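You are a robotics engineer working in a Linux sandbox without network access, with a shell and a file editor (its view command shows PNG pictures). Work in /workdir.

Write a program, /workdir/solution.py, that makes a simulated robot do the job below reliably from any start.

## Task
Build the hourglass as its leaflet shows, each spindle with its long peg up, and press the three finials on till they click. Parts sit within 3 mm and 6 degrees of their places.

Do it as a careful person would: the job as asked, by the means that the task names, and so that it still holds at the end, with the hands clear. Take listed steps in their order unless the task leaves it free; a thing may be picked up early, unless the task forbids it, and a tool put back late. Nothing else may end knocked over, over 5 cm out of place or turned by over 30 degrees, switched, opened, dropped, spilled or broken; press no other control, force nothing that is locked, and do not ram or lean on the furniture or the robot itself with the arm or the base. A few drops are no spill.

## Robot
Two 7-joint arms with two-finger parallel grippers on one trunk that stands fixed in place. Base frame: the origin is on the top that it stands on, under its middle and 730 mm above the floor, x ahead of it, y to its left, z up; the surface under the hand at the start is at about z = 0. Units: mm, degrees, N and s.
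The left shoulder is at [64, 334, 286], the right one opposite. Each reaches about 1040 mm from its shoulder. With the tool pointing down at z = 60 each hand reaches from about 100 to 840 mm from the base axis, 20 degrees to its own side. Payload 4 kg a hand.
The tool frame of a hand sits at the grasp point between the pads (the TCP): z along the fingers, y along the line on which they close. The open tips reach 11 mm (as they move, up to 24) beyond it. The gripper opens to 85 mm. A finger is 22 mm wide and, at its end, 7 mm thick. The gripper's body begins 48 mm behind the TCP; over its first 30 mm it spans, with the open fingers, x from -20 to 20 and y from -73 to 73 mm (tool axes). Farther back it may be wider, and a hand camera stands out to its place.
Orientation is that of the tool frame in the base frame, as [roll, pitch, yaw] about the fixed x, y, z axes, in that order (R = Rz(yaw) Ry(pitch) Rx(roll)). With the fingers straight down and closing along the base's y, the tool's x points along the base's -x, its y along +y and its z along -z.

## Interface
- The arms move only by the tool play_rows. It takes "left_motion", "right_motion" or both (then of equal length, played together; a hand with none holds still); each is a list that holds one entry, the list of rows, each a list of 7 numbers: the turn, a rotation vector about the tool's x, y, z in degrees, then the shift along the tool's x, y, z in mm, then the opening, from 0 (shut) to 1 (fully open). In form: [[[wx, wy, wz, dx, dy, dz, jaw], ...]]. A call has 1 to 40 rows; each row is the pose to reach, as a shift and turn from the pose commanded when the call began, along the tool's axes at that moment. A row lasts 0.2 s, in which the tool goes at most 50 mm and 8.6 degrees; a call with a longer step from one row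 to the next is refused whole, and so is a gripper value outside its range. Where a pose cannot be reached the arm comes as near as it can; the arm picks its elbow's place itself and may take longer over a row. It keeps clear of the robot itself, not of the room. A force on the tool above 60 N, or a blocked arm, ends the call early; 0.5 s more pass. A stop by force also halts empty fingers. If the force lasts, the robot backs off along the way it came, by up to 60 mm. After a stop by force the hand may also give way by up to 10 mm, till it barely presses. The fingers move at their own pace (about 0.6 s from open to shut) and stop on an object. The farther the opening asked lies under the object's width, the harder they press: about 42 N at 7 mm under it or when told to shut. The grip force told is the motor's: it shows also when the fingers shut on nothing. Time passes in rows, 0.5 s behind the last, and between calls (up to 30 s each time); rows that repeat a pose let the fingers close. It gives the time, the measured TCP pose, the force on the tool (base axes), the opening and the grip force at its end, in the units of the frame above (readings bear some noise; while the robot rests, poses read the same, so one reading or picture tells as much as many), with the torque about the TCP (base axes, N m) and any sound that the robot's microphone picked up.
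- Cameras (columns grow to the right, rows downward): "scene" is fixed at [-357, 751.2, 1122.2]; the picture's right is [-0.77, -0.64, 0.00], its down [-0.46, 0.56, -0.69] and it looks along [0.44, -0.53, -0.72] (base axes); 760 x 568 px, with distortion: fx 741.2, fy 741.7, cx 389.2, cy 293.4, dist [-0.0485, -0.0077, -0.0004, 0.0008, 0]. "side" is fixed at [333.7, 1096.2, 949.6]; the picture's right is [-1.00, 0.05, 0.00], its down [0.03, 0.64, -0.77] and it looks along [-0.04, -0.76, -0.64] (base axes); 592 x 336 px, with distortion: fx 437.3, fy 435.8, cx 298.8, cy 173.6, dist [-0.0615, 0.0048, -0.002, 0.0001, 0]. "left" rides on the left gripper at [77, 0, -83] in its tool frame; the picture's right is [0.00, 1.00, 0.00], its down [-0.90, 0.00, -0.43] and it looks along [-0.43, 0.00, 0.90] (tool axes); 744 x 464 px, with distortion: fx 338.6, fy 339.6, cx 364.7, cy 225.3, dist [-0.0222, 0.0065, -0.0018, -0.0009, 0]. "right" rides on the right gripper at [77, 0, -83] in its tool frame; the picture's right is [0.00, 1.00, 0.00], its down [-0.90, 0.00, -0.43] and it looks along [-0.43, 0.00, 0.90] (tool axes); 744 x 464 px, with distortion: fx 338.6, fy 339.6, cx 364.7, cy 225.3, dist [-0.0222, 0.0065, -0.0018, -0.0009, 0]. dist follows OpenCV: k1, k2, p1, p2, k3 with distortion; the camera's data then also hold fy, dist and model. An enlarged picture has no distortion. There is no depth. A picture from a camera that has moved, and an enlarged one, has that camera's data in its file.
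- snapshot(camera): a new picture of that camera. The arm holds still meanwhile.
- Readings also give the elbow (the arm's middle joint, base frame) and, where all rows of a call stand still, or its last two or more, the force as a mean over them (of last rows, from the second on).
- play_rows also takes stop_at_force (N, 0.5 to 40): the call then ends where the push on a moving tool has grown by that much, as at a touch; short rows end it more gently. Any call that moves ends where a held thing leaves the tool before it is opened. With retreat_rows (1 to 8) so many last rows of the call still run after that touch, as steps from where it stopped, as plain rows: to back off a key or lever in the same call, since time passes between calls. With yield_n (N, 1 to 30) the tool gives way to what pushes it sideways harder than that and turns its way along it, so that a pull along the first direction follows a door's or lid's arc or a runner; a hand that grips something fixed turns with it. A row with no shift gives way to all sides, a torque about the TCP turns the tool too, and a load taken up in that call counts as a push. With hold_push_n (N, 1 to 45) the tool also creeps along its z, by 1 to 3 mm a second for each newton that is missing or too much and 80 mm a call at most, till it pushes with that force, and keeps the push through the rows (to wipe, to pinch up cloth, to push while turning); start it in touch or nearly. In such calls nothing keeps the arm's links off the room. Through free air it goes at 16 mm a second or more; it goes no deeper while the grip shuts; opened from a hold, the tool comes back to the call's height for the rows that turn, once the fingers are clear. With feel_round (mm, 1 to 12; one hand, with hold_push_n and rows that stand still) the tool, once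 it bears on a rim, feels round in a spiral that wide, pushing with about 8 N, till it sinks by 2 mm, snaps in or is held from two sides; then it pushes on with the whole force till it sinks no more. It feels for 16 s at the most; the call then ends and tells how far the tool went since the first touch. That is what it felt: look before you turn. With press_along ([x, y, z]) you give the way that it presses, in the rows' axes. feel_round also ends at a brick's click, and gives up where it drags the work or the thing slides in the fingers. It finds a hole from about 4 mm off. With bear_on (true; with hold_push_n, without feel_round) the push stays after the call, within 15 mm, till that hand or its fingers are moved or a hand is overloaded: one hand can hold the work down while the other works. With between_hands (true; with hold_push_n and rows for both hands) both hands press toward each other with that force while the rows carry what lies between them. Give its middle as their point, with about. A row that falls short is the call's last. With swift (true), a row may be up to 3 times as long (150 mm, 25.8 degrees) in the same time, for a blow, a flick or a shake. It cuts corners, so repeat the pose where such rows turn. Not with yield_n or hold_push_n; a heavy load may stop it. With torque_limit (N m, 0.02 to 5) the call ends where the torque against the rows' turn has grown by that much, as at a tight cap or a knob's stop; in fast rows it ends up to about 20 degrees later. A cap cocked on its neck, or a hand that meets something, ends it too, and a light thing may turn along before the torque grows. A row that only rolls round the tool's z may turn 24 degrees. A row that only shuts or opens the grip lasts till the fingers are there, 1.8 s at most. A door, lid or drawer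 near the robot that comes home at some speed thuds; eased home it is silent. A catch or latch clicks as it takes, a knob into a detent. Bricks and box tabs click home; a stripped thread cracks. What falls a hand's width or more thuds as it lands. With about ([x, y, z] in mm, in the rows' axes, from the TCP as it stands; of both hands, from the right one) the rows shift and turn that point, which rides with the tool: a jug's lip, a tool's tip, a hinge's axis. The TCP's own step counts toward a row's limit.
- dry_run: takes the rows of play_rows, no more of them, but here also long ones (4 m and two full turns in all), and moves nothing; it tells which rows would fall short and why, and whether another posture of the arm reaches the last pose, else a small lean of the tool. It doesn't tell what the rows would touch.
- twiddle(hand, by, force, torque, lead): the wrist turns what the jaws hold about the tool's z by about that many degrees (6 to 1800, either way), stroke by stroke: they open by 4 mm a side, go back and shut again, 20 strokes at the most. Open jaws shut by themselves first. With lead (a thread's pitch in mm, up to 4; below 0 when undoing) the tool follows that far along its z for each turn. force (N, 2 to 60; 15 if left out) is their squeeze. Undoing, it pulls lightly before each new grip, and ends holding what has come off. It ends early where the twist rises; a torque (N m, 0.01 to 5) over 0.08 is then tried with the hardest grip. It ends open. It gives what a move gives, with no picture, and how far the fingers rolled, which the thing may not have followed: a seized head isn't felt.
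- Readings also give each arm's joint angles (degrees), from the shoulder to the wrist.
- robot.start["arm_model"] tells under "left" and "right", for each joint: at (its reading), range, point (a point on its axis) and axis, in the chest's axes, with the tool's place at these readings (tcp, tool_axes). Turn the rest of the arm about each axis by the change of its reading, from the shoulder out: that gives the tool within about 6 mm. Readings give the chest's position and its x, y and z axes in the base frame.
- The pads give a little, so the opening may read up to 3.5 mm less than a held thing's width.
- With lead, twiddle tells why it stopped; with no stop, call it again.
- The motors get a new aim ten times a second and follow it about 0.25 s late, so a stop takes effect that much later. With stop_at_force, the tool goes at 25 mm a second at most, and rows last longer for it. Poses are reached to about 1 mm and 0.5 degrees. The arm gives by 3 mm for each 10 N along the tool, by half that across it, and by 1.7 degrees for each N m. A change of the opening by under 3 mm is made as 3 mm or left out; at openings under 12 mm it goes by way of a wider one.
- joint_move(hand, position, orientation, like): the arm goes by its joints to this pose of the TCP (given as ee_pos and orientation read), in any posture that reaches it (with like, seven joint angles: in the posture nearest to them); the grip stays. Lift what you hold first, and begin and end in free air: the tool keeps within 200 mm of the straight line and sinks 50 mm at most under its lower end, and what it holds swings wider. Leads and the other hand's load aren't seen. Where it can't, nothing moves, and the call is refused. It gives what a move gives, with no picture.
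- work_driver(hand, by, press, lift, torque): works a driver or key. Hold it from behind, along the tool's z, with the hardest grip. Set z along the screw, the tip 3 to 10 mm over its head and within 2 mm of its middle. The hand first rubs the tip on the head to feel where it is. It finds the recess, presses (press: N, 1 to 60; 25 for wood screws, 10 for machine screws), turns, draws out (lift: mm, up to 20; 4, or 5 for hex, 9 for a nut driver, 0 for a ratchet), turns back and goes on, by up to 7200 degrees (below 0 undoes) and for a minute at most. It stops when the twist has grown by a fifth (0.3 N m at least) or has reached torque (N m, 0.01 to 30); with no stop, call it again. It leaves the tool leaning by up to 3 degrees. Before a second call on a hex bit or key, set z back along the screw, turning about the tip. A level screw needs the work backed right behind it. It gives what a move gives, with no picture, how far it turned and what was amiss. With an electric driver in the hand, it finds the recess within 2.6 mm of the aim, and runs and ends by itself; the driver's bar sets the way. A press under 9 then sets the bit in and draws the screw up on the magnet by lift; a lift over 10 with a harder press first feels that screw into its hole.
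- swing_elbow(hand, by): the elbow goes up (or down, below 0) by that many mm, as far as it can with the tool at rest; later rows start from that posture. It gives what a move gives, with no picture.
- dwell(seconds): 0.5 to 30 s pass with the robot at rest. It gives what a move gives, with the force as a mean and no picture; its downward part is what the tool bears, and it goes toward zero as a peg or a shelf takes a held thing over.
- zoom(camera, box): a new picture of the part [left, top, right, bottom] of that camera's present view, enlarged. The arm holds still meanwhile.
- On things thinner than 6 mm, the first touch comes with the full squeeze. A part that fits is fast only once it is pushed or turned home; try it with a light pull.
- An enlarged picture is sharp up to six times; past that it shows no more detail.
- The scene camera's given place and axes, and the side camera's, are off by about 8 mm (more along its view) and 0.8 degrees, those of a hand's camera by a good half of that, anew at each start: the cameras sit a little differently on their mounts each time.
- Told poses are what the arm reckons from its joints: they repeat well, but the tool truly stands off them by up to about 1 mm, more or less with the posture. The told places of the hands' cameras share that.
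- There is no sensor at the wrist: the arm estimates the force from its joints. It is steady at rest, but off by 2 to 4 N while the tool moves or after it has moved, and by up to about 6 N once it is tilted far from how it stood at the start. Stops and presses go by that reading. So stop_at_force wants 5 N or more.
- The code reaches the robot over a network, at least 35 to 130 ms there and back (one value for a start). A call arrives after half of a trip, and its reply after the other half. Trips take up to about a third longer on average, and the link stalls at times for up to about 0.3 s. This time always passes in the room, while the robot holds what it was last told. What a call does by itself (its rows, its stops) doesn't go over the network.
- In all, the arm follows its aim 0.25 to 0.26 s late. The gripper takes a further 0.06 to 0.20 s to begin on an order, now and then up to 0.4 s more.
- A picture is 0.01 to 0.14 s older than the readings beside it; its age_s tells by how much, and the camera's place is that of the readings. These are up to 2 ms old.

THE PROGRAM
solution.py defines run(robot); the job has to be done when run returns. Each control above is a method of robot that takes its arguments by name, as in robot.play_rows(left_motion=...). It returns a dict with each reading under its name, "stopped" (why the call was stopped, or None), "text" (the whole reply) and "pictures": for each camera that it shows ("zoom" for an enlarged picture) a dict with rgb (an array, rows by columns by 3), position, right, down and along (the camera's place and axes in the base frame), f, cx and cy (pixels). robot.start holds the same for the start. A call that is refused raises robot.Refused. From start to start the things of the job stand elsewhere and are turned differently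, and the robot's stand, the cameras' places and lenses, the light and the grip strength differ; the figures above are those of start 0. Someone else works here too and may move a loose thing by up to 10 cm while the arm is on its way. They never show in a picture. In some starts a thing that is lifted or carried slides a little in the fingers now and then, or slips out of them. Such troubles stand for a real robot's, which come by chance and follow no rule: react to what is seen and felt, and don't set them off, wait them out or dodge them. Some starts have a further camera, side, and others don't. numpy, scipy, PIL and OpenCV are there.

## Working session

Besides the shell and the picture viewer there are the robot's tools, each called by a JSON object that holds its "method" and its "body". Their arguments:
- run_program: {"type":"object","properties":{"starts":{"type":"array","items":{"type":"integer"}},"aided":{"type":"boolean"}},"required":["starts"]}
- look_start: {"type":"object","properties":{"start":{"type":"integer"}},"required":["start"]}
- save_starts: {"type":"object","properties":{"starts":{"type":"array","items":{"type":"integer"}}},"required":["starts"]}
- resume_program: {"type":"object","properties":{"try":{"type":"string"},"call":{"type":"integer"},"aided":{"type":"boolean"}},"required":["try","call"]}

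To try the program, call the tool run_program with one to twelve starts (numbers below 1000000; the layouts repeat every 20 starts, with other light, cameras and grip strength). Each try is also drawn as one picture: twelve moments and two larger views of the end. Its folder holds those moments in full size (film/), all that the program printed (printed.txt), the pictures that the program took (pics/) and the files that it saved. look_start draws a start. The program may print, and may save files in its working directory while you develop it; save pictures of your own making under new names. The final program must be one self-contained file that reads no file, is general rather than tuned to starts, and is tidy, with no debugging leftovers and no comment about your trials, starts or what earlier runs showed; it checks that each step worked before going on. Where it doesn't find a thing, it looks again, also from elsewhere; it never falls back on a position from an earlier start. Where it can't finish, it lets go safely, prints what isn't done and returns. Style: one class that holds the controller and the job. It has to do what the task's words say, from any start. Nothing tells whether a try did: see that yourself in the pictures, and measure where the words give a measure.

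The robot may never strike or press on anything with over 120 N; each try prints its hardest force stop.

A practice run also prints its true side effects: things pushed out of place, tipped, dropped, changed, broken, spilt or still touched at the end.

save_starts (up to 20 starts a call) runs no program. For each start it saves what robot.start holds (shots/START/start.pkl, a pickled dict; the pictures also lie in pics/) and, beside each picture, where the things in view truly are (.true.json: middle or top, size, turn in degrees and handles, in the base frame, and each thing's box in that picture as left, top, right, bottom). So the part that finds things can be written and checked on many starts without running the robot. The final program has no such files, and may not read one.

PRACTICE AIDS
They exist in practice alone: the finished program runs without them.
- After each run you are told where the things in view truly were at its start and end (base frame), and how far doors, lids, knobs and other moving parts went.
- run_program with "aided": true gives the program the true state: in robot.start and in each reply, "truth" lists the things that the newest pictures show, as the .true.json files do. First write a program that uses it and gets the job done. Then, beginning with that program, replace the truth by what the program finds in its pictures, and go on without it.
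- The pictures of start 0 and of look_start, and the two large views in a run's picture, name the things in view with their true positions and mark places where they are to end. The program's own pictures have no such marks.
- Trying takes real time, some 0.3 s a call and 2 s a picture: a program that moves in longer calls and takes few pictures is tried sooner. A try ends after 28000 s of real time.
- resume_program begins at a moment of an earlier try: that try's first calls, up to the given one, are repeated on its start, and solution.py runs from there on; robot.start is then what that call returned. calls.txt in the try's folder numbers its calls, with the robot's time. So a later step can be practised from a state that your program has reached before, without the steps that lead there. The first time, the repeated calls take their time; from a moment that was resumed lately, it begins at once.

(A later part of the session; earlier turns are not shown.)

```bash
cd /workdir; cat src/40_look.py
```

```text
    # ------------------------------------------------------------------------------------- looking

    def view(self, hand, bodies=None, margin=12):
        """A new view from a hand's camera; given bodies (kind, pose), an enlarged one of them."""
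        if bodies:
            wide, eye = self.robot.start['pictures'][hand], self.tool(hand) @ self.mount[hand]
            size = np.array(np.shape(wide['rgb'])[1::-1])
            points = np.concatenate([carry_over(pose, rings_of(kind)) for kind, pose in bodies])
            pixels = np.clip(project(SimpleNamespace(pose=eye, lens=lens_of(wide)), points), 0, size)
            spare = margin * wide['f'] / np.linalg.norm(points.mean(0) - eye[:3, 3])
            half = size / 2 * np.clip(((np.ptp(pixels, axis=0) + 2 * spare) / size).max(), 0.2, 0.99)
            middle = np.clip((pixels.min(0) + pixels.max(0)) / 2, half, size - half)
            box = np.r_[middle - half, middle + half].astype(int).tolist()
            view = view_of(self.call('zoom', camera=hand, box=box)['pictures']['zoom'])
        else:
            view = view_of(self.call('snapshot', camera=hand)['pictures'][hand])
        view.hand, view.pose, view.slack = hand, self.tool(hand) @ self.mount[hand], CAMERA_SLACK
        view.fingers = [finger for either in HANDS for finger in finger_blocks(self.tool(either), self.width(either))]
        view.balls = [np.concatenate(column) for column in zip(*map(self.arm_now, HANDS))]
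        view.blind = covered_by(view, *view.balls)
        return self.calibrated(view)

    def calibrated(self, view):
        if view.hand in self.correction:
            view = corrected(view, self.correction[view.hand])
            view.slack = CAMERA_SLACK / 1000
        return view

    def in_sight(self, eyes, target):
        """Whether nothing stands between each eye and the target."""
        ways = target + (eyes - target)[:, None] * np.linspace(0.15, 0.9, 30)[:, None]
        clear = np.ones(len(ways), bool)
        for solid in self.solids()[1:]:
            clear &= distance_to_solid(ways, solid).min(1) > 5
        return clear & (self.clutter.query(ways, distance_upper_bound=20)[0].min(1) > 12 if self.clutter else True)

    def watch(self, target, distances, hands, steps=((0, 0, 0),), rolls=range(0, 360, 60), aside=0, earlier=()):
        """Brings a camera to look down at a target, away from earlier eyes, with room for some steps in its own axes."""
        ways = [turn([0, 0, bearing]) @ turn([0, lean, 0]) @ UP for lean in (10, 25, 42) for bearing in range(0, 360, 45)]
        eyes = np.array([target + way * distance for way in ways for distance in distances])
        costs = np.array([angle_between(way, UP) / 2 for way in ways for _ in distances])
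        costs += 100 * ~self.in_sight(eyes, target) + sum(60 * (np.linalg.norm(eyes - eye, axis=1) < 200) for eye in earlier)
        cameras = [pose_of(eye, axes_from(target - eye, [1, 0, 0]) @ turn([0, 0, roll]) @ turn([-10, aside, 0]))
                   for eye in eyes for roll in rolls]
        plans = [self.plan(hand, [[camera @ pose_of(step) @ np.linalg.inv(self.mount[hand]) for step in steps]
                                  for camera in cameras], JAW_SPAN, costs=np.repeat(costs, len(rolls)), least=10)
                 for hand in hands if not self.load[hand]]
        for plan in sorted(filter(None, plans), key=lambda plan: plan.cost + 40 * self.in_the_way(plan)):
            with contextlib.suppress(RuntimeError):
                self.travel(plan)
                self.slide(plan.hand, opening=JAW_SPAN)
                return plan
        return None

    def scan(self, target, distances, hands=HANDS, earlier=()):
        """Three views of a target from places close together, or none if no camera gets there."""
        plan = self.watch(target, distances, hands, ((45, 0, 0), (0, 0, 0), (0, 45, 0)), earlier=earlier)
        if not plan:
            return []
        views = [self.view(plan.hand)]
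        for pose in plan.poses[1:]:
            self.slide(plan.hand, pose, wait=1)
            views.append(self.view(plan.hand))
        return views

    def recognise(self, views, wanted, slack, near=None):
        """The fits of wanted parts to the views, the best first. slack: how far they may be off a rest, up and in tilt."""
        fits, tried = [], []
        for overlap, kind, pose in sightings(views[0], wanted):
            centre = centre_of(kind, pose)
            if near is not None and np.linalg.norm(centre - near) > 140 or self.behind_clutter(views[0], kind, centre):
                continue
            rivals = [rival for rival in tried if np.linalg.norm(centre_of(*rival[:2]) - centre) < 30]
            if len(rivals) > 7 or any(overlap < earlier - 0.15 or other == kind and abs(place[2, 3] - pose[2, 3]) < 1
                                      and angle_between(place[:3, 2], pose[:3, 2]) < 25 for other, place, earlier in rivals):
                continue
            tried.append((kind, pose, overlap))
            if kind in DISCS:
                pose = turned_to_holes(views[0], kind, pose)
            fits.append(fit_part(views, kind, pose, (4, 4, *slack, slack[1], 5), self.screens(centre)))
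        return sorted((fit for fit in fits if fit.evidence > 0), key=lambda fit: -fit.evidence)

    def screens(self, centre):
        """The built parts that may hide what stands at a place."""
        bodies = [(part.kind, part.pose) for part in self.built()]
        return bodies if len(bodies) > 1 and np.linalg.norm(self.foot().pose[:3, 3] - centre) < 300 else []

    def behind_clutter(self, view, kind, centre):
        """Whether clutter covers a place, so that the part that seems to stand there is a picture on a leaflet."""
        ways = np.linspace([centre, centre], [view.pose[:3, 3], centre + 300 * UP], 60).reshape(-1, 3)
        ways = ways[ways[:, 2] > 2 * centre[2] + BULK[kind][0][0] + 12]
        return bool(self.clutter) and self.clutter.query(ways)[0].min(initial=99) < 9

    # ---------------------------------------------------------------------- finding room and parts

    def fence_in(self):
        """Draws the hands back. Until more is seen, the arms keep to the room that they take up, high over the table."""
        self.ground = 280
        for hand in HANDS:
            tool = self.tool(hand)
            self.slide(hand, shifted(tool, np.r_[-60 * unit(tool[:2, 3]), 20]), opening=JAW_SPAN)
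            self.rise(hand, max(self.ground + 50 - tool[2, 3], 0))
        shoulders = np.array([arm.shoulder for arm in self.arms.values()]), [130, 130]
        centres, radii = (np.concatenate(column) for column in zip(shoulders, *map(self.arm_now, HANDS)))
        reach = centres[:, :2] @ HEADINGS.T + radii[:, None] + 25
        self.walls, self.sills = reach.max(0), reach[centres[:, 2] - radii < SILL_HIGH].max(0)

    def map_room(self, views):
        """Adds what a scan shows to the cloud of things round about. No wall can stand nearer than what two scans show."""
        points = 10 * np.unique(np.round(stereo_points(views[1], views[::2]) / 10), axis=0)
        centres, radii = views[1].balls
        keep = (points[:, 2] > -20) & ((np.linalg.norm(points[:, None] - centres, axis=2) - radii).min(1) > 30)
        for solid in self.trunk():
            keep &= distance_to_solid(points, solid) > 50
        self.cloud = np.unique(np.r_[self.cloud, points[keep]], axis=0)
        indoors = keep & (points[:, 2] < SILL_LOW) & (np.linalg.norm(points[:, :2] - views[1].pose[:2, 3], axis=1) < 800)
        if len(spots := np.unique(points[indoors, :2], axis=0)) > 20:
            reach, self.farthest = np.sort([np.sort(spots @ HEADINGS.T, axis=0)[-20] - 15, self.farthest], axis=0)
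            self.walls, self.sills = np.maximum(self.walls, reach), np.maximum(self.sills, reach - SILL_DEPTH)
        self.sort_cloud()

    def review(self, target):
        """Looks afresh at the clutter round a place."""
        if views := self.scan(target, (330, 400, 470)):
            near = np.linalg.norm((self.cloud - target)[:, :2], axis=1) < 150
            self.cloud = self.cloud[~(near & np.all([shows(view, self.cloud) for view in views], 0))]
            self.map_room(views)

    def sort_cloud(self):
        """What stands tall in the cloud, other than the parts, is clutter to keep clear of."""
        for part in self.parts:
            for bulk in BULK[part.kind]:
                blur = np.where(self.cloud[:, 2] < 90, 65, 32)
                self.cloud = self.cloud[distance_to_solid(self.cloud, cylinder('', part.pose, *bulk)) > blur]
        tall = self.cloud[self.cloud[:, 2] > 40]
        if len(tall) > 20:
            self.clutter = cKDTree(tall[cKDTree(tall).query_ball_point(tall, 30, return_length=True) > 12])

    def unexplored(self, scans):
        """A spot next to clutter that no scan has shown, if there is one."""
        spots = self.clutter.data if self.clutter else np.zeros((0, 3))
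        spots = spots[self.distance_to_walls(spots) > 40]
        spots = np.concatenate([spots + step for step in 80 * np.r_[np.eye(3), -np.eye(3)[:2]]])
        spots = spots[(spots[:, 2] < 330) & (np.linalg.norm(spots, axis=1) < 950)]
        for views in scans:
            spots = spots[~np.all([shows(view, spots) for view in views], 0)]
        return spots[cKDTree(spots).query_ball_point(spots, 150, return_length=True).argmax()] if len(spots) > 60 else None

    def stations(self, scans):
        """Places to scan, with the hands to do it: below each hand, round the table, then what is left to see."""
        for hand in HANDS:
            yield self.tool(hand)[:3, 3] * [1, 1, 0] + [80, 0, 0], [hand]
        for station in STATIONS:
            yield station, HANDS
        for _ in range(4):
            if (spot := self.unexplored(scans)) is not None:
                yield spot, HANDS

    def take_stock(self, scans):
        """Lists the parts afresh, as they lie before the work begins."""
        self.parts, self.cradle, self.last_seen = [], [], {}
        usual = {kind: rests[:1] for kind, rests in RESTS.items()}
        fits = [fit for views in scans for fit in self.recognise(list(map(self.calibrated, views)), usual, (0.5, 0.1))]
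        for fit in sorted(fits, key=lambda fit: -fit.evidence):
            if fit.kind in self.missing() and not any(overlapping(fit, part) for part in self.parts):
                self.note(fit.kind, at_rest(fit.kind, fit.pose))
        self.sort_cloud()

    def survey(self):
        """Looks over the whole table from high up, calibrates the cameras, and reads the parts' places anew."""
        self.fence_in()
        scans = []
        for target, hands in self.stations(scans):
            if views := self.scan(target, (480, 580, 680), hands):
                scans.append(views)
                self.map_room(views)
        self.ground = 0
        self.take_stock(scans)
        for hand in HANDS:
            self.calibrate(hand)
        self.take_stock(scans)

    def views_round(self, hand, part):
        """Enlarged views of a part, each with the camera turned another way, and the pose that each suggests."""
        for roll, distance, aside in ((0, 170, 15), (90, 280, -20), (180, 170, -15), (270, 280, 20)):
            if self.watch(centre_of(part.kind, part.pose), (distance, distance + 50), [hand],
                          rolls=(roll - 20, roll, roll + 20), aside=aside):
                self.measure_part(hand, part)
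                yield self.view(hand, [(part.kind, part.pose)], 25), part.pose

    def calibrate(self, hand):
        """Finds how a camera sits on its mount, from views of one part all round."""
        home, fits = [330, self.arms[hand].shoulder[1] / 2, 0], []
        dislike = {'foot': 0, 'top': 0, 'spindle': 150, 'seat': 300, 'finial': 400, 'glass': 600}
        for part in sorted(self.parts, key=lambda part: np.linalg.norm(part.pose[:3, 3] - home) + dislike[part.kind]):
            with contextlib.suppress(RuntimeError):
                if len(looks := list(self.views_round(hand, part))) > 2:
                    views, poses = zip(*looks)
                    fits += [fit_camera(views, kind, poses) for kind in (DISCS if part.kind in DISCS else [part.kind])]
            if any(fit.share > 0.68 for fit in fits) or len(fits) > 5:
                break
        if not any(fit.share > 0.55 for fit in fits):
            raise RuntimeError(f'the {hand} camera cannot be calibrated')
        self.correction[hand] = max(fits, key=lambda fit: fit.share).correction

    def lookouts(self, near):
        """Scans of a place from two sides, then round about it, then over the whole table."""
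        for hand in HANDS:
            self.park(hand)
        near, eyes = near * [1, 1, 0], []
        around = [near + 200 * turn([0, 0, angle])[:, 0] for angle in (0, 180, 60, 240, 120, 300)]
        for number, target in enumerate([near, near, *around, near] + list(STATIONS)):
            if views := self.scan(target, (330, 400, 470) if number < 9 else (450, 550), earlier=eyes):
                eyes.append(views[0].pose[:3, 3])
                yield views

    def could_lie(self, fit):
        """Whether a loose part could lie as fitted: on the table or on what is built, and not within another part."""
        floor = carry_over(fit.pose, rings_of(fit.kind))[:, 2].min()
        borne = any(np.linalg.norm((centre_of(fit.kind, fit.pose) - part.pose[:3, 3])[:2]) < 80 for part in self.built())
        return -6 < floor and (floor < 16 or borne) and not any(overlapping(fit, part) for part in self.parts)

    def finds(self, views, kind, near=None):
        """The fits of a loose part of this kind, however it may lie."""
        floors = (0, FOOT_FACE) + PERCHES.get(kind, ())
        rests = [(floor + height, tilt) for floor in floors for height, tilt in RESTS[kind]]
        first = without(views[0], [part for part in self.parts if SHADES[part.kind] == SHADES[kind]])
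        return list(filter(self.could_lie, self.recognise([first, *views[1:]], {kind: rests}, (2, 6), near)))

    def examine(self, find, scan):
        """Looks at a find from further sides. Gives the fits to all of these views, with their merit."""
        views, kind, centre = scan[::2], find.kind, centre_of(find.kind, find.pose)
        for _ in range(2):
            if self.watch(centre, (240, 310, 380), [scan[0].hand], earlier=[view.pose[:3, 3] for view in views[1:]]):
                views.append(self.view(scan[0].hand))
        guesses = [find] + [guess for view in views[2:] for guess in self.finds([view], kind, centre)[:5]]
        for guess, resting in itertools.product(guesses, (True, False)):
            pose, slack = (at_rest(kind, guess.pose, 3), (5, 5, 0.3, 0.1, 0.1, 5)) if resting else (guess.pose, (5, 5, 5, 10, 10, 5))
            for reach in (5 if resting else 9, 3):
                pose = (fit := fit_part(views, kind, pose, slack, self.screens(centre), reach)).pose
            crowded = self.clutter and self.clutter.query(centre_of(kind, pose))[0] < BULK[kind][0][0] + 5
            fit.merit = fit.share + 0.04 * resting - 0.1 * bool(crowded)
            if self.could_lie(fit):
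                yield fit

    def search(self, kind, place):
        """Finds a missing part, and is content with less the longer that takes. It may also have fallen into its place."""
        fits, examined = [], []
        for number, views in enumerate(self.lookouts(self.last_seen.pop(kind, np.array([330.0, 0, 0])))):
            if self.foot() and self.in_place(views, kind, place):
                self.note(kind, self.foot().pose @ place).place = place
                return
            enough = np.interp(number, [1, 9], [GOOD_SHARE[kind] - 0.04, LEAST_SHARE[kind] + 0.04])
            for find in self.finds(views, kind) + self.finds(views[::-1], kind):
                if sum(overlapping(find, earlier) for earlier in examined) <= number // 4 and all(fit.merit < enough for fit in fits):
                    examined.append(find)
                    fits += self.examine(find, views)
            if fits and (fit := max(fits, key=lambda fit: fit.merit)).merit >= enough:
                self.note(kind, at_rest(kind, fit.pose)).stray = True
                return self.sort_cloud()
        self.vain_searches += 1
        raise RuntimeError(f'a {kind} is nowhere to be seen')

    def find_assembly(self):
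        """Finds the foot, with all that is built on it, after it has been moved."""
        disc = max((part for part in self.built() if part.kind in DISCS), key=lambda part: part.place[2, 3])
        bodies = [(part.kind, part.place) for part in self.built()]
        for views in self.lookouts(disc.pose[:3, 3]):
            poses = [fit.pose @ spin(angle) @ np.linalg.inv(disc.place) for angle in (0, 120, 240)
                     for fit in self.recognise(views, {disc.kind: [(disc.place[2, 3], 0)]}, (0.5, 0.1))]
            fits = [fit_bodies(views, bodies, pose, (2, 2, 0.5, 0.1, 0.1, 2)) for pose in poses]
            if fits and (fit := max(fits, key=lambda fit: fit.share)).share > 0.55:
                return self.move_assembly(at_rest('foot', fit.pose))
        self.vain_searches += 1
        raise RuntimeError('the foot is nowhere to be seen')

    # ------------------------------------------------------------------------- measuring close by

    def measure_part(self, hand, part):
        """Measures a loose part below a hand. One that isn't there is struck off."""
        views, centre = [self.view(hand)], centre_of(part.kind, part.pose)
        rest = part.pose[2, 3], angle_between(part.pose[:3, 2], UP)
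        fits = self.recognise(views, {part.kind: [rest]}, (0.3, 0.3), centre)
        fits.append(fit_part(views, part.kind, part.pose, (3, 3, 0.3, 0.3, 0.3, 3), self.screens(centre)))
        fits = [fit for fit in fits if fit.share > 0.8 * LEAST_SHARE[part.kind]
                and not any(overlapping(fit, other) for other in self.parts if other is not part)]
        if not fits:
            self.strike_off(part)
            raise RuntimeError(f'the {part.kind} is not where it was')
        fit = max(fits, key=lambda fit: fit.share - np.linalg.norm(centre_of(part.kind, fit.pose) - centre) / 1000)
        part.pose = aligned(part.kind, at_rest(part.kind, fit.pose), part.pose)

    def measure_load(self, hand):
        """Measures how a part sits between the fingers: it may have slid or swung."""
        load = self.load[hand]
        views = [self.view(hand, [(load.kind, self.tool(hand) @ load.pose)], 15)]
        tool = self.tool(hand)
        pads = tool @ pose_of([0, 0, tip_reach(GRIP[load.kind][0]) - GRIP[load.kind][2]])
        leans = (0, 6, -6) if load.kind == 'glass' else (0,)
        slack = (1.5, 0.6, 2.5, 0.5 + max(leans) / 2, 3, 1 if load.kind == 'top' else 1e-3)

        def best_of(poses, reaches):
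            fits = (fit_part(views, load.kind, pose, slack, reach=reach, frame=pads) for pose in poses for reach in reaches)
            return max(fits, key=lambda fit: fit.evidence)

        def slid(sags, swings):
            return [shifted(nudge(pads, [0, 0, 0, lean, swing, 0]) @ tool @ load.pose, -UP * sag)
                    for sag, swing, lean in itertools.product(sags, swings, leans)]

        fit = best_of(slid([0], (0, 5, -5)), (1.2, 3))
        if fit.share < GOOD_SHARE[load.kind]:
            other = best_of(slid((0, -5, 5, 10, 18), (0, 10, -10, 20, -20, 32, -32, 45, -45)), [3])
            fit = other if other.share > fit.share + 0.03 else fit
        if load.kind == 'top':
            for angles in (range(-18, 19, 3), (0, 1, -1)):
                fit = best_of([fit.pose @ spin(angle) for angle in angles], [2])
        if fit.evidence > 0:
            load.pose = np.linalg.inv(tool) @ fit.pose

    def fit_hosts(self, views, kind, others):
        """The fit of the parts that take a part of this kind. others: further bodies that may hide them."""
        hosts = [(part.kind, part.place) for part in self.built() if part.kind in HOSTS[kind] and part.kind != 'glass']
        others = others + [(part.kind, part.pose) for part in self.built() if part.kind not in HOSTS[kind]]
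        return fit_bodies(views, hosts, at_rest('foot', self.foot().pose), (3, 3, 0.5, 0.1, 0.1, 3), others)

    def measure_assembly(self, hand):
        """Measures where the hosts of the held part stand."""
        load = self.load[hand]
        views = [self.view(hand, [(part.kind, part.pose) for part in self.built() if part.kind in HOSTS[load.kind]])]
        fit = self.fit_hosts(views, load.kind, [(load.kind, self.tool(hand) @ load.pose)])
        if fit.share > 0.42:
            self.move_assembly(fit.pose)
        elif not self.foot_confirmed:
            self.find_assembly()
            self.foot_confirmed = True
            raise RuntimeError('the foot had to be looked for')
        self.foot_confirmed = False

    def in_place(self, views, kind, place):
        """Whether the views show a part of this kind in its place."""
        hosts = self.fit_hosts(views, kind, [(kind, self.foot().pose @ place)])
        others = [(part.kind, hosts.pose @ part.place) for part in self.built()]
        fit = fit_part(views, kind, hosts.pose @ place, (0.5, 0.5, 3, 2, 2, 1 if kind == 'top' else 1e-3), others, 2)
        off = centre_of(kind, fit.pose) - centre_of(kind, hosts.pose @ place)
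        return fit.evidence > 0 and np.linalg.norm(off) < 3 and angle_between(fit.pose[:3, 2], UP) < 5
```

```bash
cd /workdir; cat src/15_shapes.py; head -20 src/20_vision.py
```

```text
# -------------------------------------------------------------------------------------------- shapes

def mirrored(half, about):
    return [(radius, 2 * about - height) for radius, height in reversed(half)] + half


TURNING = [(8.9, 0.7), (8, 2.8), (6.5, 4.5), (6.6, 5.3), (7.8, 9.2), (8.5, 13.8), (8.1, 19.1), (6.6, 27.7), (5.5, 34.4),
           (5.2, 41.5), (5.7, 43.7), (7.3, 45.3), (8.3, 47), (8.3, 48.6), (7.5, 50.2), (6, 51.6), (8.9, 53.7), (8.9, 69.8),
           (4.9, 69.8)]
BULB = [(3.4, 72.1), (8.4, 77.6), (14.7, 84.2), (20.7, 93.5), (25.5, 104.3), (26.9, 112), (25.7, 120.1), (22.2, 127.3),
        (14, 133.7), (13.8, 143), (12.9, 144), (0, 144)]
MOULDING = [(60.6, -14), (61.2, -11), (60.7, -8.2), (59.7, -6.6), (58.1, -5.4), (59.2, -2.4), (57.6, 0)]
PROFILES = {  # radius and height, from the middle of the underside round to the middle of the upper side
    'foot': [(0, 4), (56.3, 4.2), (59.1, 5.9), *np.add(MOULDING, [0, FOOT_FACE]), (20.1, 22), (19.1, 21), (19.1, 17.1), (0, 17)],
    'top': [(0, 0), (58, 0), *np.add(MOULDING, [0, TOP_FACE]), (20, 16), (13.7, 18), (13.8, 27), (12.5, 30.8), (0, 32)],
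    'seat': [(0, 0), (17.8, 0), (18.8, 0.8), (18.9, 14), (15.4, 14), (14.4, 12.9), (14.5, 5), (0, 5)],
    'glass': mirrored(BULB, 72),
    'sand': [(0, 9.5), (12.2, 9.5), (21.2, 17.5), (24.2, 23.4), (25.7, 32.3), (0, 44.6)],
    'spindle': [(0, -81), (3.6, -81), (4.9, -79.9), *mirrored(TURNING, 0), (4.9, 94.4), (3.4, 95.7), (0, 95.7)],
    'finial': [(0, 0), (10, 0), (10.7, 0.5), (10.9, 9.1), (8.7, 10.5), (9.7, 13), (10.2, 16), (9.3, 19.8), (7.2, 22.9),
               (3.6, 24.8), (0, 25)],
    'blind hole': [(7, 22), (5.95, 22), (5.05, 21.1)],
    'through hole': [(7, 16), (5.45, 16), (5.45, 15)],
}
HOLES = [spin(angle) @ pose_of([HOLE_CIRCLE, 0, 0]) for angle in (0, 120, 240)]
DETAILS = {'foot': [('blind hole', hole) for hole in HOLES], 'top': [('through hole', hole) for hole in HOLES],
           'glass': [('sand', np.eye(4))]}
OPAQUE = {'glass': 'sand'}
LEAFLET = [  # the steps in their order: a kind of part and its place on the foot
    ('seat', pose_of(UP * RECESS_FLOOR)),
    ('glass', pose_of(UP * (RECESS_FLOOR + SEAT_FLOOR))),
    *(('spindle', shifted(hole, UP * (FOOT_FACE + SHOULDER))) for hole in HOLES),
    ('top', pose_of(UP * (FOOT_FACE + 2 * SHOULDER))),
    *(('finial', shifted(hole, UP * (FOOT_FACE + 2 * SHOULDER + TOP_FACE))) for hole in HOLES),
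]

SHADES = {  # least and greatest warmth, rosiness and lightness against the table
    'foot': ((0.08, 0.03, -1.3), (0.85, 0.35, 0.4)), 'top': ((0.08, 0.03, -1.3), (0.85, 0.35, 0.4)),
    'seat': ((0.35, -0.2, -0.8), (1.1, -0.01, 0.4)), 'finial': ((0.45, -0.1, -1), (1.4, 0.15, 0.4)),
    'spindle': ((0.12, -0.25, -0.25), (0.65, -0.03, 1.5)), 'glass': ((-1, -0.15, -0.6), (-0.08, 0.15, 1)),
}
LEAST_SHARE = {'foot': 0.42, 'top': 0.45, 'seat': 0.48, 'glass': 0.38, 'spindle': 0.5, 'finial': 0.52}
GOOD_SHARE = {'foot': 0.6, 'top': 0.65, 'seat': 0.65, 'glass': 0.5, 'spindle': 0.65, 'finial': 0.7}
RESTS = {  # how a part may lie on the table: the height of its origin and its tilt, the usual way first
    'foot': [(0, 0)], 'top': [(0, 0)], 'seat': [(0, 0), (14, 180), (19, 90)], 'glass': [(0, 0), (27, 90)],
    'spindle': [(CRADLE_HEIGHT, 90), (9, 90)], 'finial': [(0, 0), (12, 96)],
}
PERCHES = {'top': (186,), 'finial': (178,)}  # heights at which a fallen part may come to lie on what is built


def at_rest(kind, pose, leeway=1):
    """A pose set exactly to the rest that it is close to, if there is one."""
    axis, centre, (radius, low, high) = pose[:3, 2], centre_of(kind, pose), BULK[kind][0]
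    for height, tilt in sorted(RESTS[kind], key=lambda rest: abs(rest[0] - pose[2, 3])):
        rotation = axes_from(turn([0, 0, np.degrees(np.arctan2(axis[1], axis[0]))]) @ turn([0, tilt, 0]) @ UP, pose[:3, 0])
        rest = pose_of(UP * height, rotation)
        step = centre - centre_of(kind, rest)
        if abs(step[2]) < 3.5 * leeway and angle_between(axis, rotation[:, 2]) < 250 * leeway / max(2 * radius, high - low):
            return shifted(rest, step * [1, 1, 0])
    return pose


@functools.cache
def rings_of(shape):
    corners = cv2.convexHull(np.array(PROFILES[shape], np.float32))[:, 0]
    return np.concatenate([turn([[0, 0, angle] for angle in range(0, 360, 15)]) @ [radius, 0, height] for radius, height in corners])


@functools.cache
def surface_of(shape):
    """Samples of a profile's sides, samples of its rims, and a map of what lies inside it."""
    profile = np.array(PROFILES[shape], float)
    steps = np.diff(profile, axis=0)
    normals, spacing = unit(steps[:, ::-1] * [1, -1]), 0.8 + profile[:, 0].max() / 35
    sides = [(*start + step * share, *normal) for start, step, normal in zip(profile, steps, normals) if normal[0]
             for share in np.linspace(0, 1, 2 * int(np.ceil(np.linalg.norm(step) / spacing)) + 1)[1::2]]
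    rims = [(*corner, angle, *before, *after) for corner, before, after in zip(profile[1:], normals, normals[1:])
            for angle in np.linspace(0, 2 * np.pi, int(2 * np.pi * corner[0] / spacing), endpoint=False)]
    inside = cv2.fillPoly(np.zeros((1000, 260), np.uint8), [np.round((profile + [0, 100]) * 4).astype(np.int32)], 1)
    return np.array(sides).T, np.array(rims).T, inside > 0


def within(shape, pose, points):
    x, y, z = np.moveaxis((points - pose[:3, 3]) @ pose[:3, :3], -1, 0)
    return surface_of(shape)[2][np.clip(4 * z + 400.5, 0, 999).astype(int), np.minimum(4 * np.hypot(x, y) + 0.5, 259).astype(int)]


def edges_of(shape, pose, eye):
    """Points on the outlines and creases that a shape turns to an eye, and the way across each."""
    sides, rims, _ = surface_of(shape)
    eye = (eye - pose[:3, 3]) @ pose[:3, :3]
    bearing, reach = np.arctan2(eye[1], eye[0]), np.hypot(eye[0], eye[1]) + 1e-6

    def ring(radius, height, angle):
        return np.c_[radius * np.cos(angle), radius * np.sin(angle), height]

    radius, height, out, up = sides
    cosine = (radius - up / out * (eye[2] - height)) / reach
    radius, height, out, up, cosine = np.tile(np.vstack([sides, cosine])[:, np.abs(cosine) < 1], 2)
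    angle = bearing + np.arccos(cosine) * np.repeat([1, -1], len(cosine) // 2)
    points, across = ring(radius, height, angle), ring(out, up, angle)
    radius, height, angle, *normals = rims
    first, second = (out * (reach * np.cos(angle - bearing) - radius) + up * (eye[2] - height) > 0
                     for out, up in (normals[:2], normals[2:]))
    sharp = normals[0] * normals[2] + normals[1] * normals[3] < 0.77
    corners, outward = ring(radius, height, angle), ring(normals[0] + normals[2], normals[1] + normals[3], angle)
    square = unit(np.cross(ring(1, 0 * angle, angle + np.pi / 2), eye - corners))
    square *= np.sign((square * outward).sum(1, keepdims=True) + 1e-9)
    shown = (first != second) | (first & sharp)
    points, across, outward = np.r_[points, corners[shown]], np.r_[across, square[shown]], np.r_[across, unit(outward[shown])]
    return carry_over(pose, points), across @ pose[:3, :3].T, outward @ pose[:3, :3].T


# ------------------------------------------------------------------------------------------ pictures

def camera_pose(picture):
    axes = np.array([picture['right'], picture['down'], picture['along']]).T
    return pose_of(picture['position'], Rotation.from_matrix(axes).as_matrix())


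def lens_of(picture):
    return np.array([[picture['f'], 0, picture['cx']], [0, picture.get('fy', picture['f']), picture['cy']], [0, 0, 1]])


def view_of(picture):
    """A picture without distortion, as warmth (red over blue), rosiness (both over green) and lightness."""
    lens, rgb = lens_of(picture), np.asarray(picture['rgb'], np.float32)
    maps = cv2.initUndistortRectifyMap(lens, np.array(picture.get('dist', [0.0] * 5)), None, lens, rgb.shape[1::-1], 5)
    logs = np.log(np.maximum(cv2.remap(rgb, *maps, cv2.INTER_CUBIC, borderMode=cv2.BORDER_REPLICATE), 0) + 6)
    shades = logs @ np.array([[1, 1, 1 / 3], [0, -2, 1 / 3], [-1, 1, 1 / 3]], np.float32)
    return SimpleNamespace(lens=lens, pose=camera_pose(picture), shades=shades)
```

```bash
cd /workdir; cat src/30_motion.py
```

```text
class HourglassBuilder:
    """Finds the parts, moves the arms and puts the hourglass together.

    A move or a check that fails raises RuntimeError; the step is then taken up again from where things stand.
    """

    def __init__(self, robot):
        self.robot = robot
        self.state = dict(robot.start)
        chest = np.array(self.state['chest position'])
        self.arms = {hand: arm_from_model(self.state['arm_model'][hand], chest) for hand in HANDS}
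        self.jaw = dict.fromkeys(HANDS, JAW_SPAN)
        self.load = dict.fromkeys(HANDS)
        self.parts, self.serial = [], itertools.count(1)
        self.last_seen, self.clicks, self.setbacks, self.vain_searches, self.foot_confirmed = {}, 0, 0, 0, False
        self.cradle, self.bumps, self.cloud, self.clutter = [], [], np.zeros((0, 3)), None
        self.ground, (self.walls, self.sills, self.farthest) = 0, np.zeros((3, len(HEADINGS)))
        self.mount = {hand: np.linalg.inv(self.tool(hand)) @ camera_pose(robot.start['pictures'][hand]) for hand in HANDS}
        self.correction = {}
        self.random = np.random.default_rng(0)

    # ------------------------------------------------------------------------------------ readings

    def call(self, control, **arguments):
        """Calls a control of the robot, keeps its readings, and notices clicks and lost parts."""
        reply = getattr(self.robot, control)(**arguments)
        self.state.update(reply)
        self.clicks += bool(re.search('heard:.*(snap|click)', reply['text']))
        for hand, load in self.load.items():
            if load and (self.width(hand) < 4 or f'({hand} hand): the held thing left' in (reply['stopped'] or '')):
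                self.load[hand], load.part.pose = None, self.tool(hand) @ load.pose
                self.strike_off(load.part)
                raise RuntimeError(f'the {load.kind} has slipped out of the {hand} hand')
        return reply

    def tool(self, hand):
        rotation = Rotation.from_euler('xyz', self.state[hand + '_orientation'], degrees=True).as_matrix()
        return pose_of(self.state[hand + '_ee_pos'], rotation)

    def posture(self, hand):
        return np.array(self.state[hand + '_joint angles'])

    def width(self, hand):
        return self.state[hand + '_width']

    # --------------------------------------------------------------------------------- bookkeeping

    def note(self, kind, pose):
        """Enters a part. It gets a place when it is built in."""
        part = SimpleNamespace(kind=kind, name=f'{kind} {next(self.serial)}', pose=pose, place=None, stray=False, clicked=False)
        self.parts.append(part)
        if kind == 'foot':
            part.place = np.eye(4)
        if kind == 'spindle' and abs(pose[2, 3] - CRADLE_HEIGHT) < 1e-3:
            self.cradle.append(block('cradle', [-25, -68, 0], [25, 68, 17],
                                     pose_of(pose[:3, 3] * [1, 1, 0], axes_from(UP, np.cross(pose[:3, 2], UP)))))
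        return part

    def strike_off(self, part):
        self.parts = [other for other in self.parts if other is not part]
        self.last_seen[part.kind] = centre_of(part.kind, part.pose)

    def missing(self):
        return [kind for kind, count in COUNTS.items() if sum(part.kind == kind for part in self.parts) < count]

    def built(self):
        return [part for part in self.parts if part.place is not None]

    def part_at(self, place):
        return next((part for part in self.built() if np.allclose(part.place, place)), None)

    def foot(self):
        return self.part_at(np.eye(4))

    def move_assembly(self, pose):
        for part in self.built():
            part.pose = pose @ part.place

    # ------------------------------------------------------------------------------- keeping clear

    def distance_to_walls(self, points):
        """How far points lie inside the room, as far as that is known along each heading."""
        reach, heights = points[..., :2] @ HEADINGS.T, points[..., 2]
        beside, over = (self.sills - reach).min(-1), np.maximum(SILL_LOW - heights, heights - SILL_HIGH)
        return np.minimum((self.walls - reach).min(-1), np.hypot(np.maximum(beside, 0), np.maximum(over, 0)))

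    def trunk(self):
        """The parts of the robot that don't move: the camera stand and the base of each arm."""
        pole = pose_of([10, 0, 85], turn([0, -14, 0]))
        solids = [cylinder('stand', np.eye(4), 50, 0, 70), block('stand', [-105, -28, 55], [86, 28, 102]),
                  cylinder('stand', pole, 26, 0, 650), cylinder('stand', pole, 110, 650, 950)]
        for hand, arm in self.arms.items():
            solids += [cylinder(hand, pose_of(arm.shoulder), *bulk) for bulk in ((50, -286, -70), (64, -70, 50))]
        return solids

    def solids(self):
        """Everything that stands still, as cylinders and blocks."""
        held = [load.part.name for load in self.load.values() if load]
        parts = [cylinder(part.name, part.pose, *bulk) for part in self.parts if part.name not in held
                 for bulk in BULK[part.kind]]
        return [block('table', [-2000, -2000, -100], [2000, 2000, self.ground])] + self.trunk() + parts + self.cradle + self.bumps

    def balls(self, hand, postures, opening, load):
        """The moving part of an arm as balls: centres, radii, and which of them are finger tips or the held part."""
        tools, places, _ = forward(self.arms[hand], postures)
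        shoulder, elbow, wrist = places[:, 1, None], places[:, 3, None], places[:, 5, None]
        links = np.concatenate([shoulder + (elbow - shoulder) * np.linspace(0.3, 1, 6)[:, None],
                                elbow + (wrist - elbow) * np.linspace(0.2, 1, 5)[:, None]], 1)
        local, tips = hand_balls(opening or (GRIP[load.kind][0] if load else 0), load)
        centres = np.concatenate([links, local[:, :3] @ tools[:, :3, :3].transpose(0, 2, 1) + tools[:, None, :3, 3]], 1)
        radii = np.r_[50, 50, 50, 52, 56, 58, 54, 48, 44, 48, 52, local[:, 3]]
        return centres, radii, np.r_[np.zeros(links.shape[1], bool), tips]

    def arm_now(self, hand):
        centres, radii, _ = self.balls(hand, self.posture(hand), self.jaw[hand], self.load[hand])
        return centres[0], radii

    def clearance(self, hand, postures, opening, load, touch=(), other=None):
        """The least gap for each posture. Tips may touch the things named; other: balls of the other arm."""
        centres, radii, tips = self.balls(hand, postures, opening, load)
        least = (self.distance_to_walls(centres) - radii).min(1)
        for solid in self.solids():
            if not (load and solid[0] == load.part.name):
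                some = ~tips if solid[0] in touch else slice(8 if solid[0] == hand else 0, None)
                least = np.minimum(least, (distance_to_solid(centres[:, some], solid) - radii[some]).min(1))
        if self.clutter:
            least = np.minimum(least, (self.clutter.query(centres, distance_upper_bound=120)[0] - radii).min(1) - 8)
        own = np.linalg.norm(centres[:, 12:, None] - centres[:, None, :3], axis=3) - radii[12:, None] - radii[:3]
        least = np.minimum(least, own.min((1, 2)) - 25)
        if other is not None:
            least = np.minimum(least, gaps_to_balls(centres, radii, *other))
        return least

    # ------------------------------------------------------------------------------------ planning

    def plan(self, hand, strokes, opening, load=None, touch=(), costs=0.0, other=None, least=3.0):
        """Chooses among strokes, each a list of tool poses, and finds the postures for it.

        Returns None if no stroke is both within reach and clear. After setbacks it tries other and tighter ones.
        """
        if not len(strokes):
            return None
        arm, strokes, daring = self.arms[hand], np.array(strokes), min(self.setbacks, 6)
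        least, costs = least - daring, costs + self.random.uniform(0, 15 * daring, len(strokes))
        postures, index = rough_postures(arm, strokes[:, -1])
        keep = joint_room(arm, postures).min(1) > -5
        postures, index = postures[keep], index[keep]
        track, cost = np.zeros((len(index), 0, 7)), costs[index]
        for step in reversed(range(strokes.shape[1])):
            if not len(index):
                return None
            postures, arrived = follow(arm, postures, strokes[index, step])
            track = np.concatenate([postures[:, None], track], 1)
            keep = arrived & (joint_room(arm, postures) > [8, 5, 8, 3, 8, 5, 8]).all(1)
            postures, index, track, cost = postures[keep], index[keep], track[keep], cost[keep]
        if not len(index):
            return None
        cost = cost + np.max([awkwardness(arm, track[:, step]) for step in range(track.shape[1])], 0)
        cost += np.abs(track[:, 0] - self.posture(hand)) @ [0.12, 0.12, 0.12, 0.05, 0.08, 0.08, 0.04]
        cost += np.maximum(620 - forward(arm, track[:, -1])[1][:, 3, 2], 0) / 8
        best = None
        for batch in np.array_split(np.argsort(cost), 1 + len(cost) // 150):
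            if best and best.cost < cost[batch[0]]:
                break
            gaps = self.clearance(hand, track[batch].reshape(-1, 7), opening, load, touch, other).reshape(len(batch), -1)
            total = cost[batch] + 2.5 * np.maximum(30 - gaps.min(1), 0) + 2 * np.maximum(30 - gaps[:, 0], 0)
            total[(gaps.min(1) < least) | (gaps[:, 0] < least + 6)] = np.inf
            pick = np.argmin(total)
            if total[pick] < (best.cost if best else np.inf):
                chosen = batch[pick]
                best = SimpleNamespace(hand=hand, cost=total[pick], poses=strokes[index[chosen]], track=track[chosen],
                                       opening=opening, load=load)
        return best

    def detours(self, hand, start, goal, trees):
        """Stacks of postures to go round by: straight above the way, then ever farther off it and off the ways found."""
        arm = self.arms[hand]
        line = np.tile(np.linspace(start, goal, 5), (5, 1))
        raised = forward(arm, line)[0]
        raised[:, 2, 3] += np.repeat([30, 60, 100, 150, 220], 5)
        postures, arrived = follow(arm, line, raised, 8)
        yield postures[arrived]
        for spread in (8, 15, 25, 40, 60):
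            yield start + (goal - start) * self.random.uniform(0, 1, (120, 1)) + self.random.normal(0, spread, (120, 7))
            reached = [way[-1] for way in min(trees, key=len)]
            yield self.random.choice(reached, 120) + self.random.normal(0, spread / 2, (120, 7))

    def route(self, hand, goal, margin):
        """Postures that lead to the goal along clear straight lines in joint space, or None."""
        arm, start, other = self.arms[hand], self.posture(hand), self.arm_now(OTHER[hand])

        def gaps(postures):
            return self.clearance(hand, postures, self.jaw[hand], self.load[hand], other=other)

        ends = np.array([start, goal])
        at_ends = gaps(ends)

        def clear(a, b):
            line = np.linspace(a, b, 2 + int(np.abs(b - a) @ [1, 1, 0.8, 0.8, 0.5, 0.5, 0.2] / 3))
            wanted = np.minimum(margin, (at_ends - 3 + np.abs(line[:, None] - ends).max(2) * margin / 50).min(1))
            return all((gaps(line[some]) >= wanted[some]).all() for some in (slice(None, None, 6), slice(None)))

        def length(*way):
            return np.linalg.norm(np.diff(way, axis=0) * [1, 1, 1, 1, 0.7, 0.7, 0.3], axis=1).sum()

        def reach(tree, via):
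            nearest = sorted(tree[1:], key=lambda way: length(way[-1], via))[:2]
            return next((way + [via] for way in tree[:1] + nearest if clear(way[-1], via)), None)

        if clear(start, goal):
            return [goal]
        trees = [[start]], [[goal]]
        for vias in self.detours(hand, start, goal, trees):
            vias = vias[joint_room(arm, vias).min(1) > 6]
            for via in sorted(vias[gaps(vias) > margin + 5], key=lambda via: length(start, via, goal))[:25] if len(vias) else []:
                leaving, arriving = (reach(tree, via) for tree in trees)
                if leaving and arriving:
                    return leaving[1:] + arriving[-2::-1]
                for tree, way in zip(trees, (leaving, arriving)):
                    tree += [way] if way else []
        return None

    # -------------------------------------------------------------------------------------- moving

    def joint_move(self, hand, posture):
        tool = forward(self.arms[hand], posture)[0][0]
        angles = Rotation.from_matrix(tool[:3, :3]).as_euler('xyz', degrees=True)
        return self.call('joint_move', hand=hand, position=tool[:3, 3].tolist(), orientation=angles.tolist(),
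                         like=posture.tolist())

    def hop(self, hand, goal, depth=0):
        """A straight move in joint space, in pieces so short that the tool hardly leaves its chord."""
        start = self.posture(hand)
        places = forward(self.arms[hand], np.linspace(start, goal, 11))[0][:, :3, 3]
        bulge = np.linalg.norm(places - np.linspace(places[0], places[-1], 11), axis=1).max()
        if depth > 3 or (bulge < 90 and places[:, 2].min() > places[[0, -1], 2].min() - 30):
            with contextlib.suppress(self.robot.Refused):
                if self.joint_move(hand, goal)['stopped']:
                    self.back_off(hand, start)
                return
            if depth > 2:
                raise RuntimeError(f'the {hand} arm refuses its way')
        self.hop(hand, (start + goal) / 2, depth + 1)
        self.hop(hand, goal, depth + 1)

    def back_off(self, hand, posture):
        """Takes a blocked arm back the way it came. What it met high up is a fixture, to keep clear of."""
        if self.tool(hand)[2, 3] > 300:
            self.bumps.append(cylinder('bump', self.tool(hand), 60, -130, 20))
        with contextlib.suppress(self.robot.Refused):
            self.joint_move(hand, posture)
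        raise RuntimeError(f'the {hand} arm was blocked')

    def swept_by(self, plan):
        centres, radii, _ = self.balls(plan.hand, plan.track, plan.opening, plan.load)
        return centres.reshape(-1, 3), np.tile(radii, len(centres))

    def in_the_way(self, plan):
        """Whether the other arm stands in the way of a planned stroke."""
        centres, radii = self.arm_now(OTHER[plan.hand])
        return gaps_to_balls(centres[None], radii, *self.swept_by(plan))[0] < 45

    def park(self, hand, keep_off=None):
        """Raises an arm to a resting place on its own side."""
        side = np.sign(self.arms[hand].shoulder[1])
        spots = list(itertools.product((150, 240, 330, 440), side * np.array([100, 200, 300, 430, 580]), (400, 520, 640)))
        poses = [[pose_of(spot, axes_from(-UP, x))] for spot in spots for x in ([1, 0, 0], [0, 1, 0], [0, -1, 0])]
        costs = np.repeat([abs(abs(y) - 430) / 10 for _, y, _ in spots], 3)
        other = self.arm_now(OTHER[hand])
        if keep_off is not None:
            other = np.r_[other[0], keep_off[0]], np.r_[other[1], keep_off[1] + 25]
        plan = self.plan(hand, poses, self.jaw[hand], self.load[hand], costs=costs, other=other, least=10)
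        if not plan:
            raise RuntimeError(f'there is no resting place for the {hand} arm')
        self.travel(plan, make_room=False)

    def travel(self, plan, make_room=True):
        """Brings an arm to the start of a planned stroke; the other arm makes room."""
        hand = plan.hand
        if make_room and self.in_the_way(plan):
            self.park(OTHER[hand], self.swept_by(plan))
        way = self.route(hand, plan.track[0], 25)
        if not way and make_room:
            sweep = np.r_[np.linspace(self.posture(hand), plan.track[0], 6), plan.track]
            self.park(OTHER[hand], self.swept_by(SimpleNamespace(**vars(plan) | {'track': sweep})))
            way = self.route(hand, plan.track[0], 25)
        way = way or self.route(hand, plan.track[0], 12)
        if not way:
            raise RuntimeError(f'there is no clear way for the {hand} arm')
        for posture in way:
            self.hop(hand, posture)

    def slide(self, hand, goal=None, pace=30.0, opening=None, wait=0, **options):
        """Moves the tool along a straight line, by pace mm a row, and sets the fingers."""
        if opening is not None:
            self.jaw[hand] = opening
        shift, twist = np.zeros((2, 3)) if goal is None else gap_between(self.tool(hand), goal)
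        count = int(np.clip(np.ceil(max(np.linalg.norm(shift) / pace, np.linalg.norm(twist) / 6)), 1, 40 - wait))
        shares = np.minimum(np.arange(1, count + wait + 1) / count, 1)
        rows = [[*(twist * share).tolist(), *(shift * share).tolist(), self.jaw[hand] / JAW_SPAN] for share in shares]
        return self.call('play_rows', **{hand + '_motion': [rows]}, **options)

    def rise(self, hand, by):
        self.slide(hand, shifted(self.tool(hand), UP * by), pace=15)

    def lower(self, hand, goal, above, beyond=0.0):
        """Lines the tool up above a goal and lowers it till it is there or touches. Returns the height left."""
        for pose, pace in ((shifted(goal, UP * above), 5), (shifted(goal, UP * above), 5), (shifted(goal, -UP * beyond), 3)):
            if self.slide(hand, pose, pace, stop_at_force=10)['stopped']:
                break
        return self.tool(hand)[2, 3] - goal[2, 3]

    def bear_down(self, hand, push, goal=None, **options):
        down = self.tool(hand)[:3, :3].T @ -UP
        self.slide(hand, goal, wait=4, hold_push_n=push, press_along=down.tolist(), **options)
```

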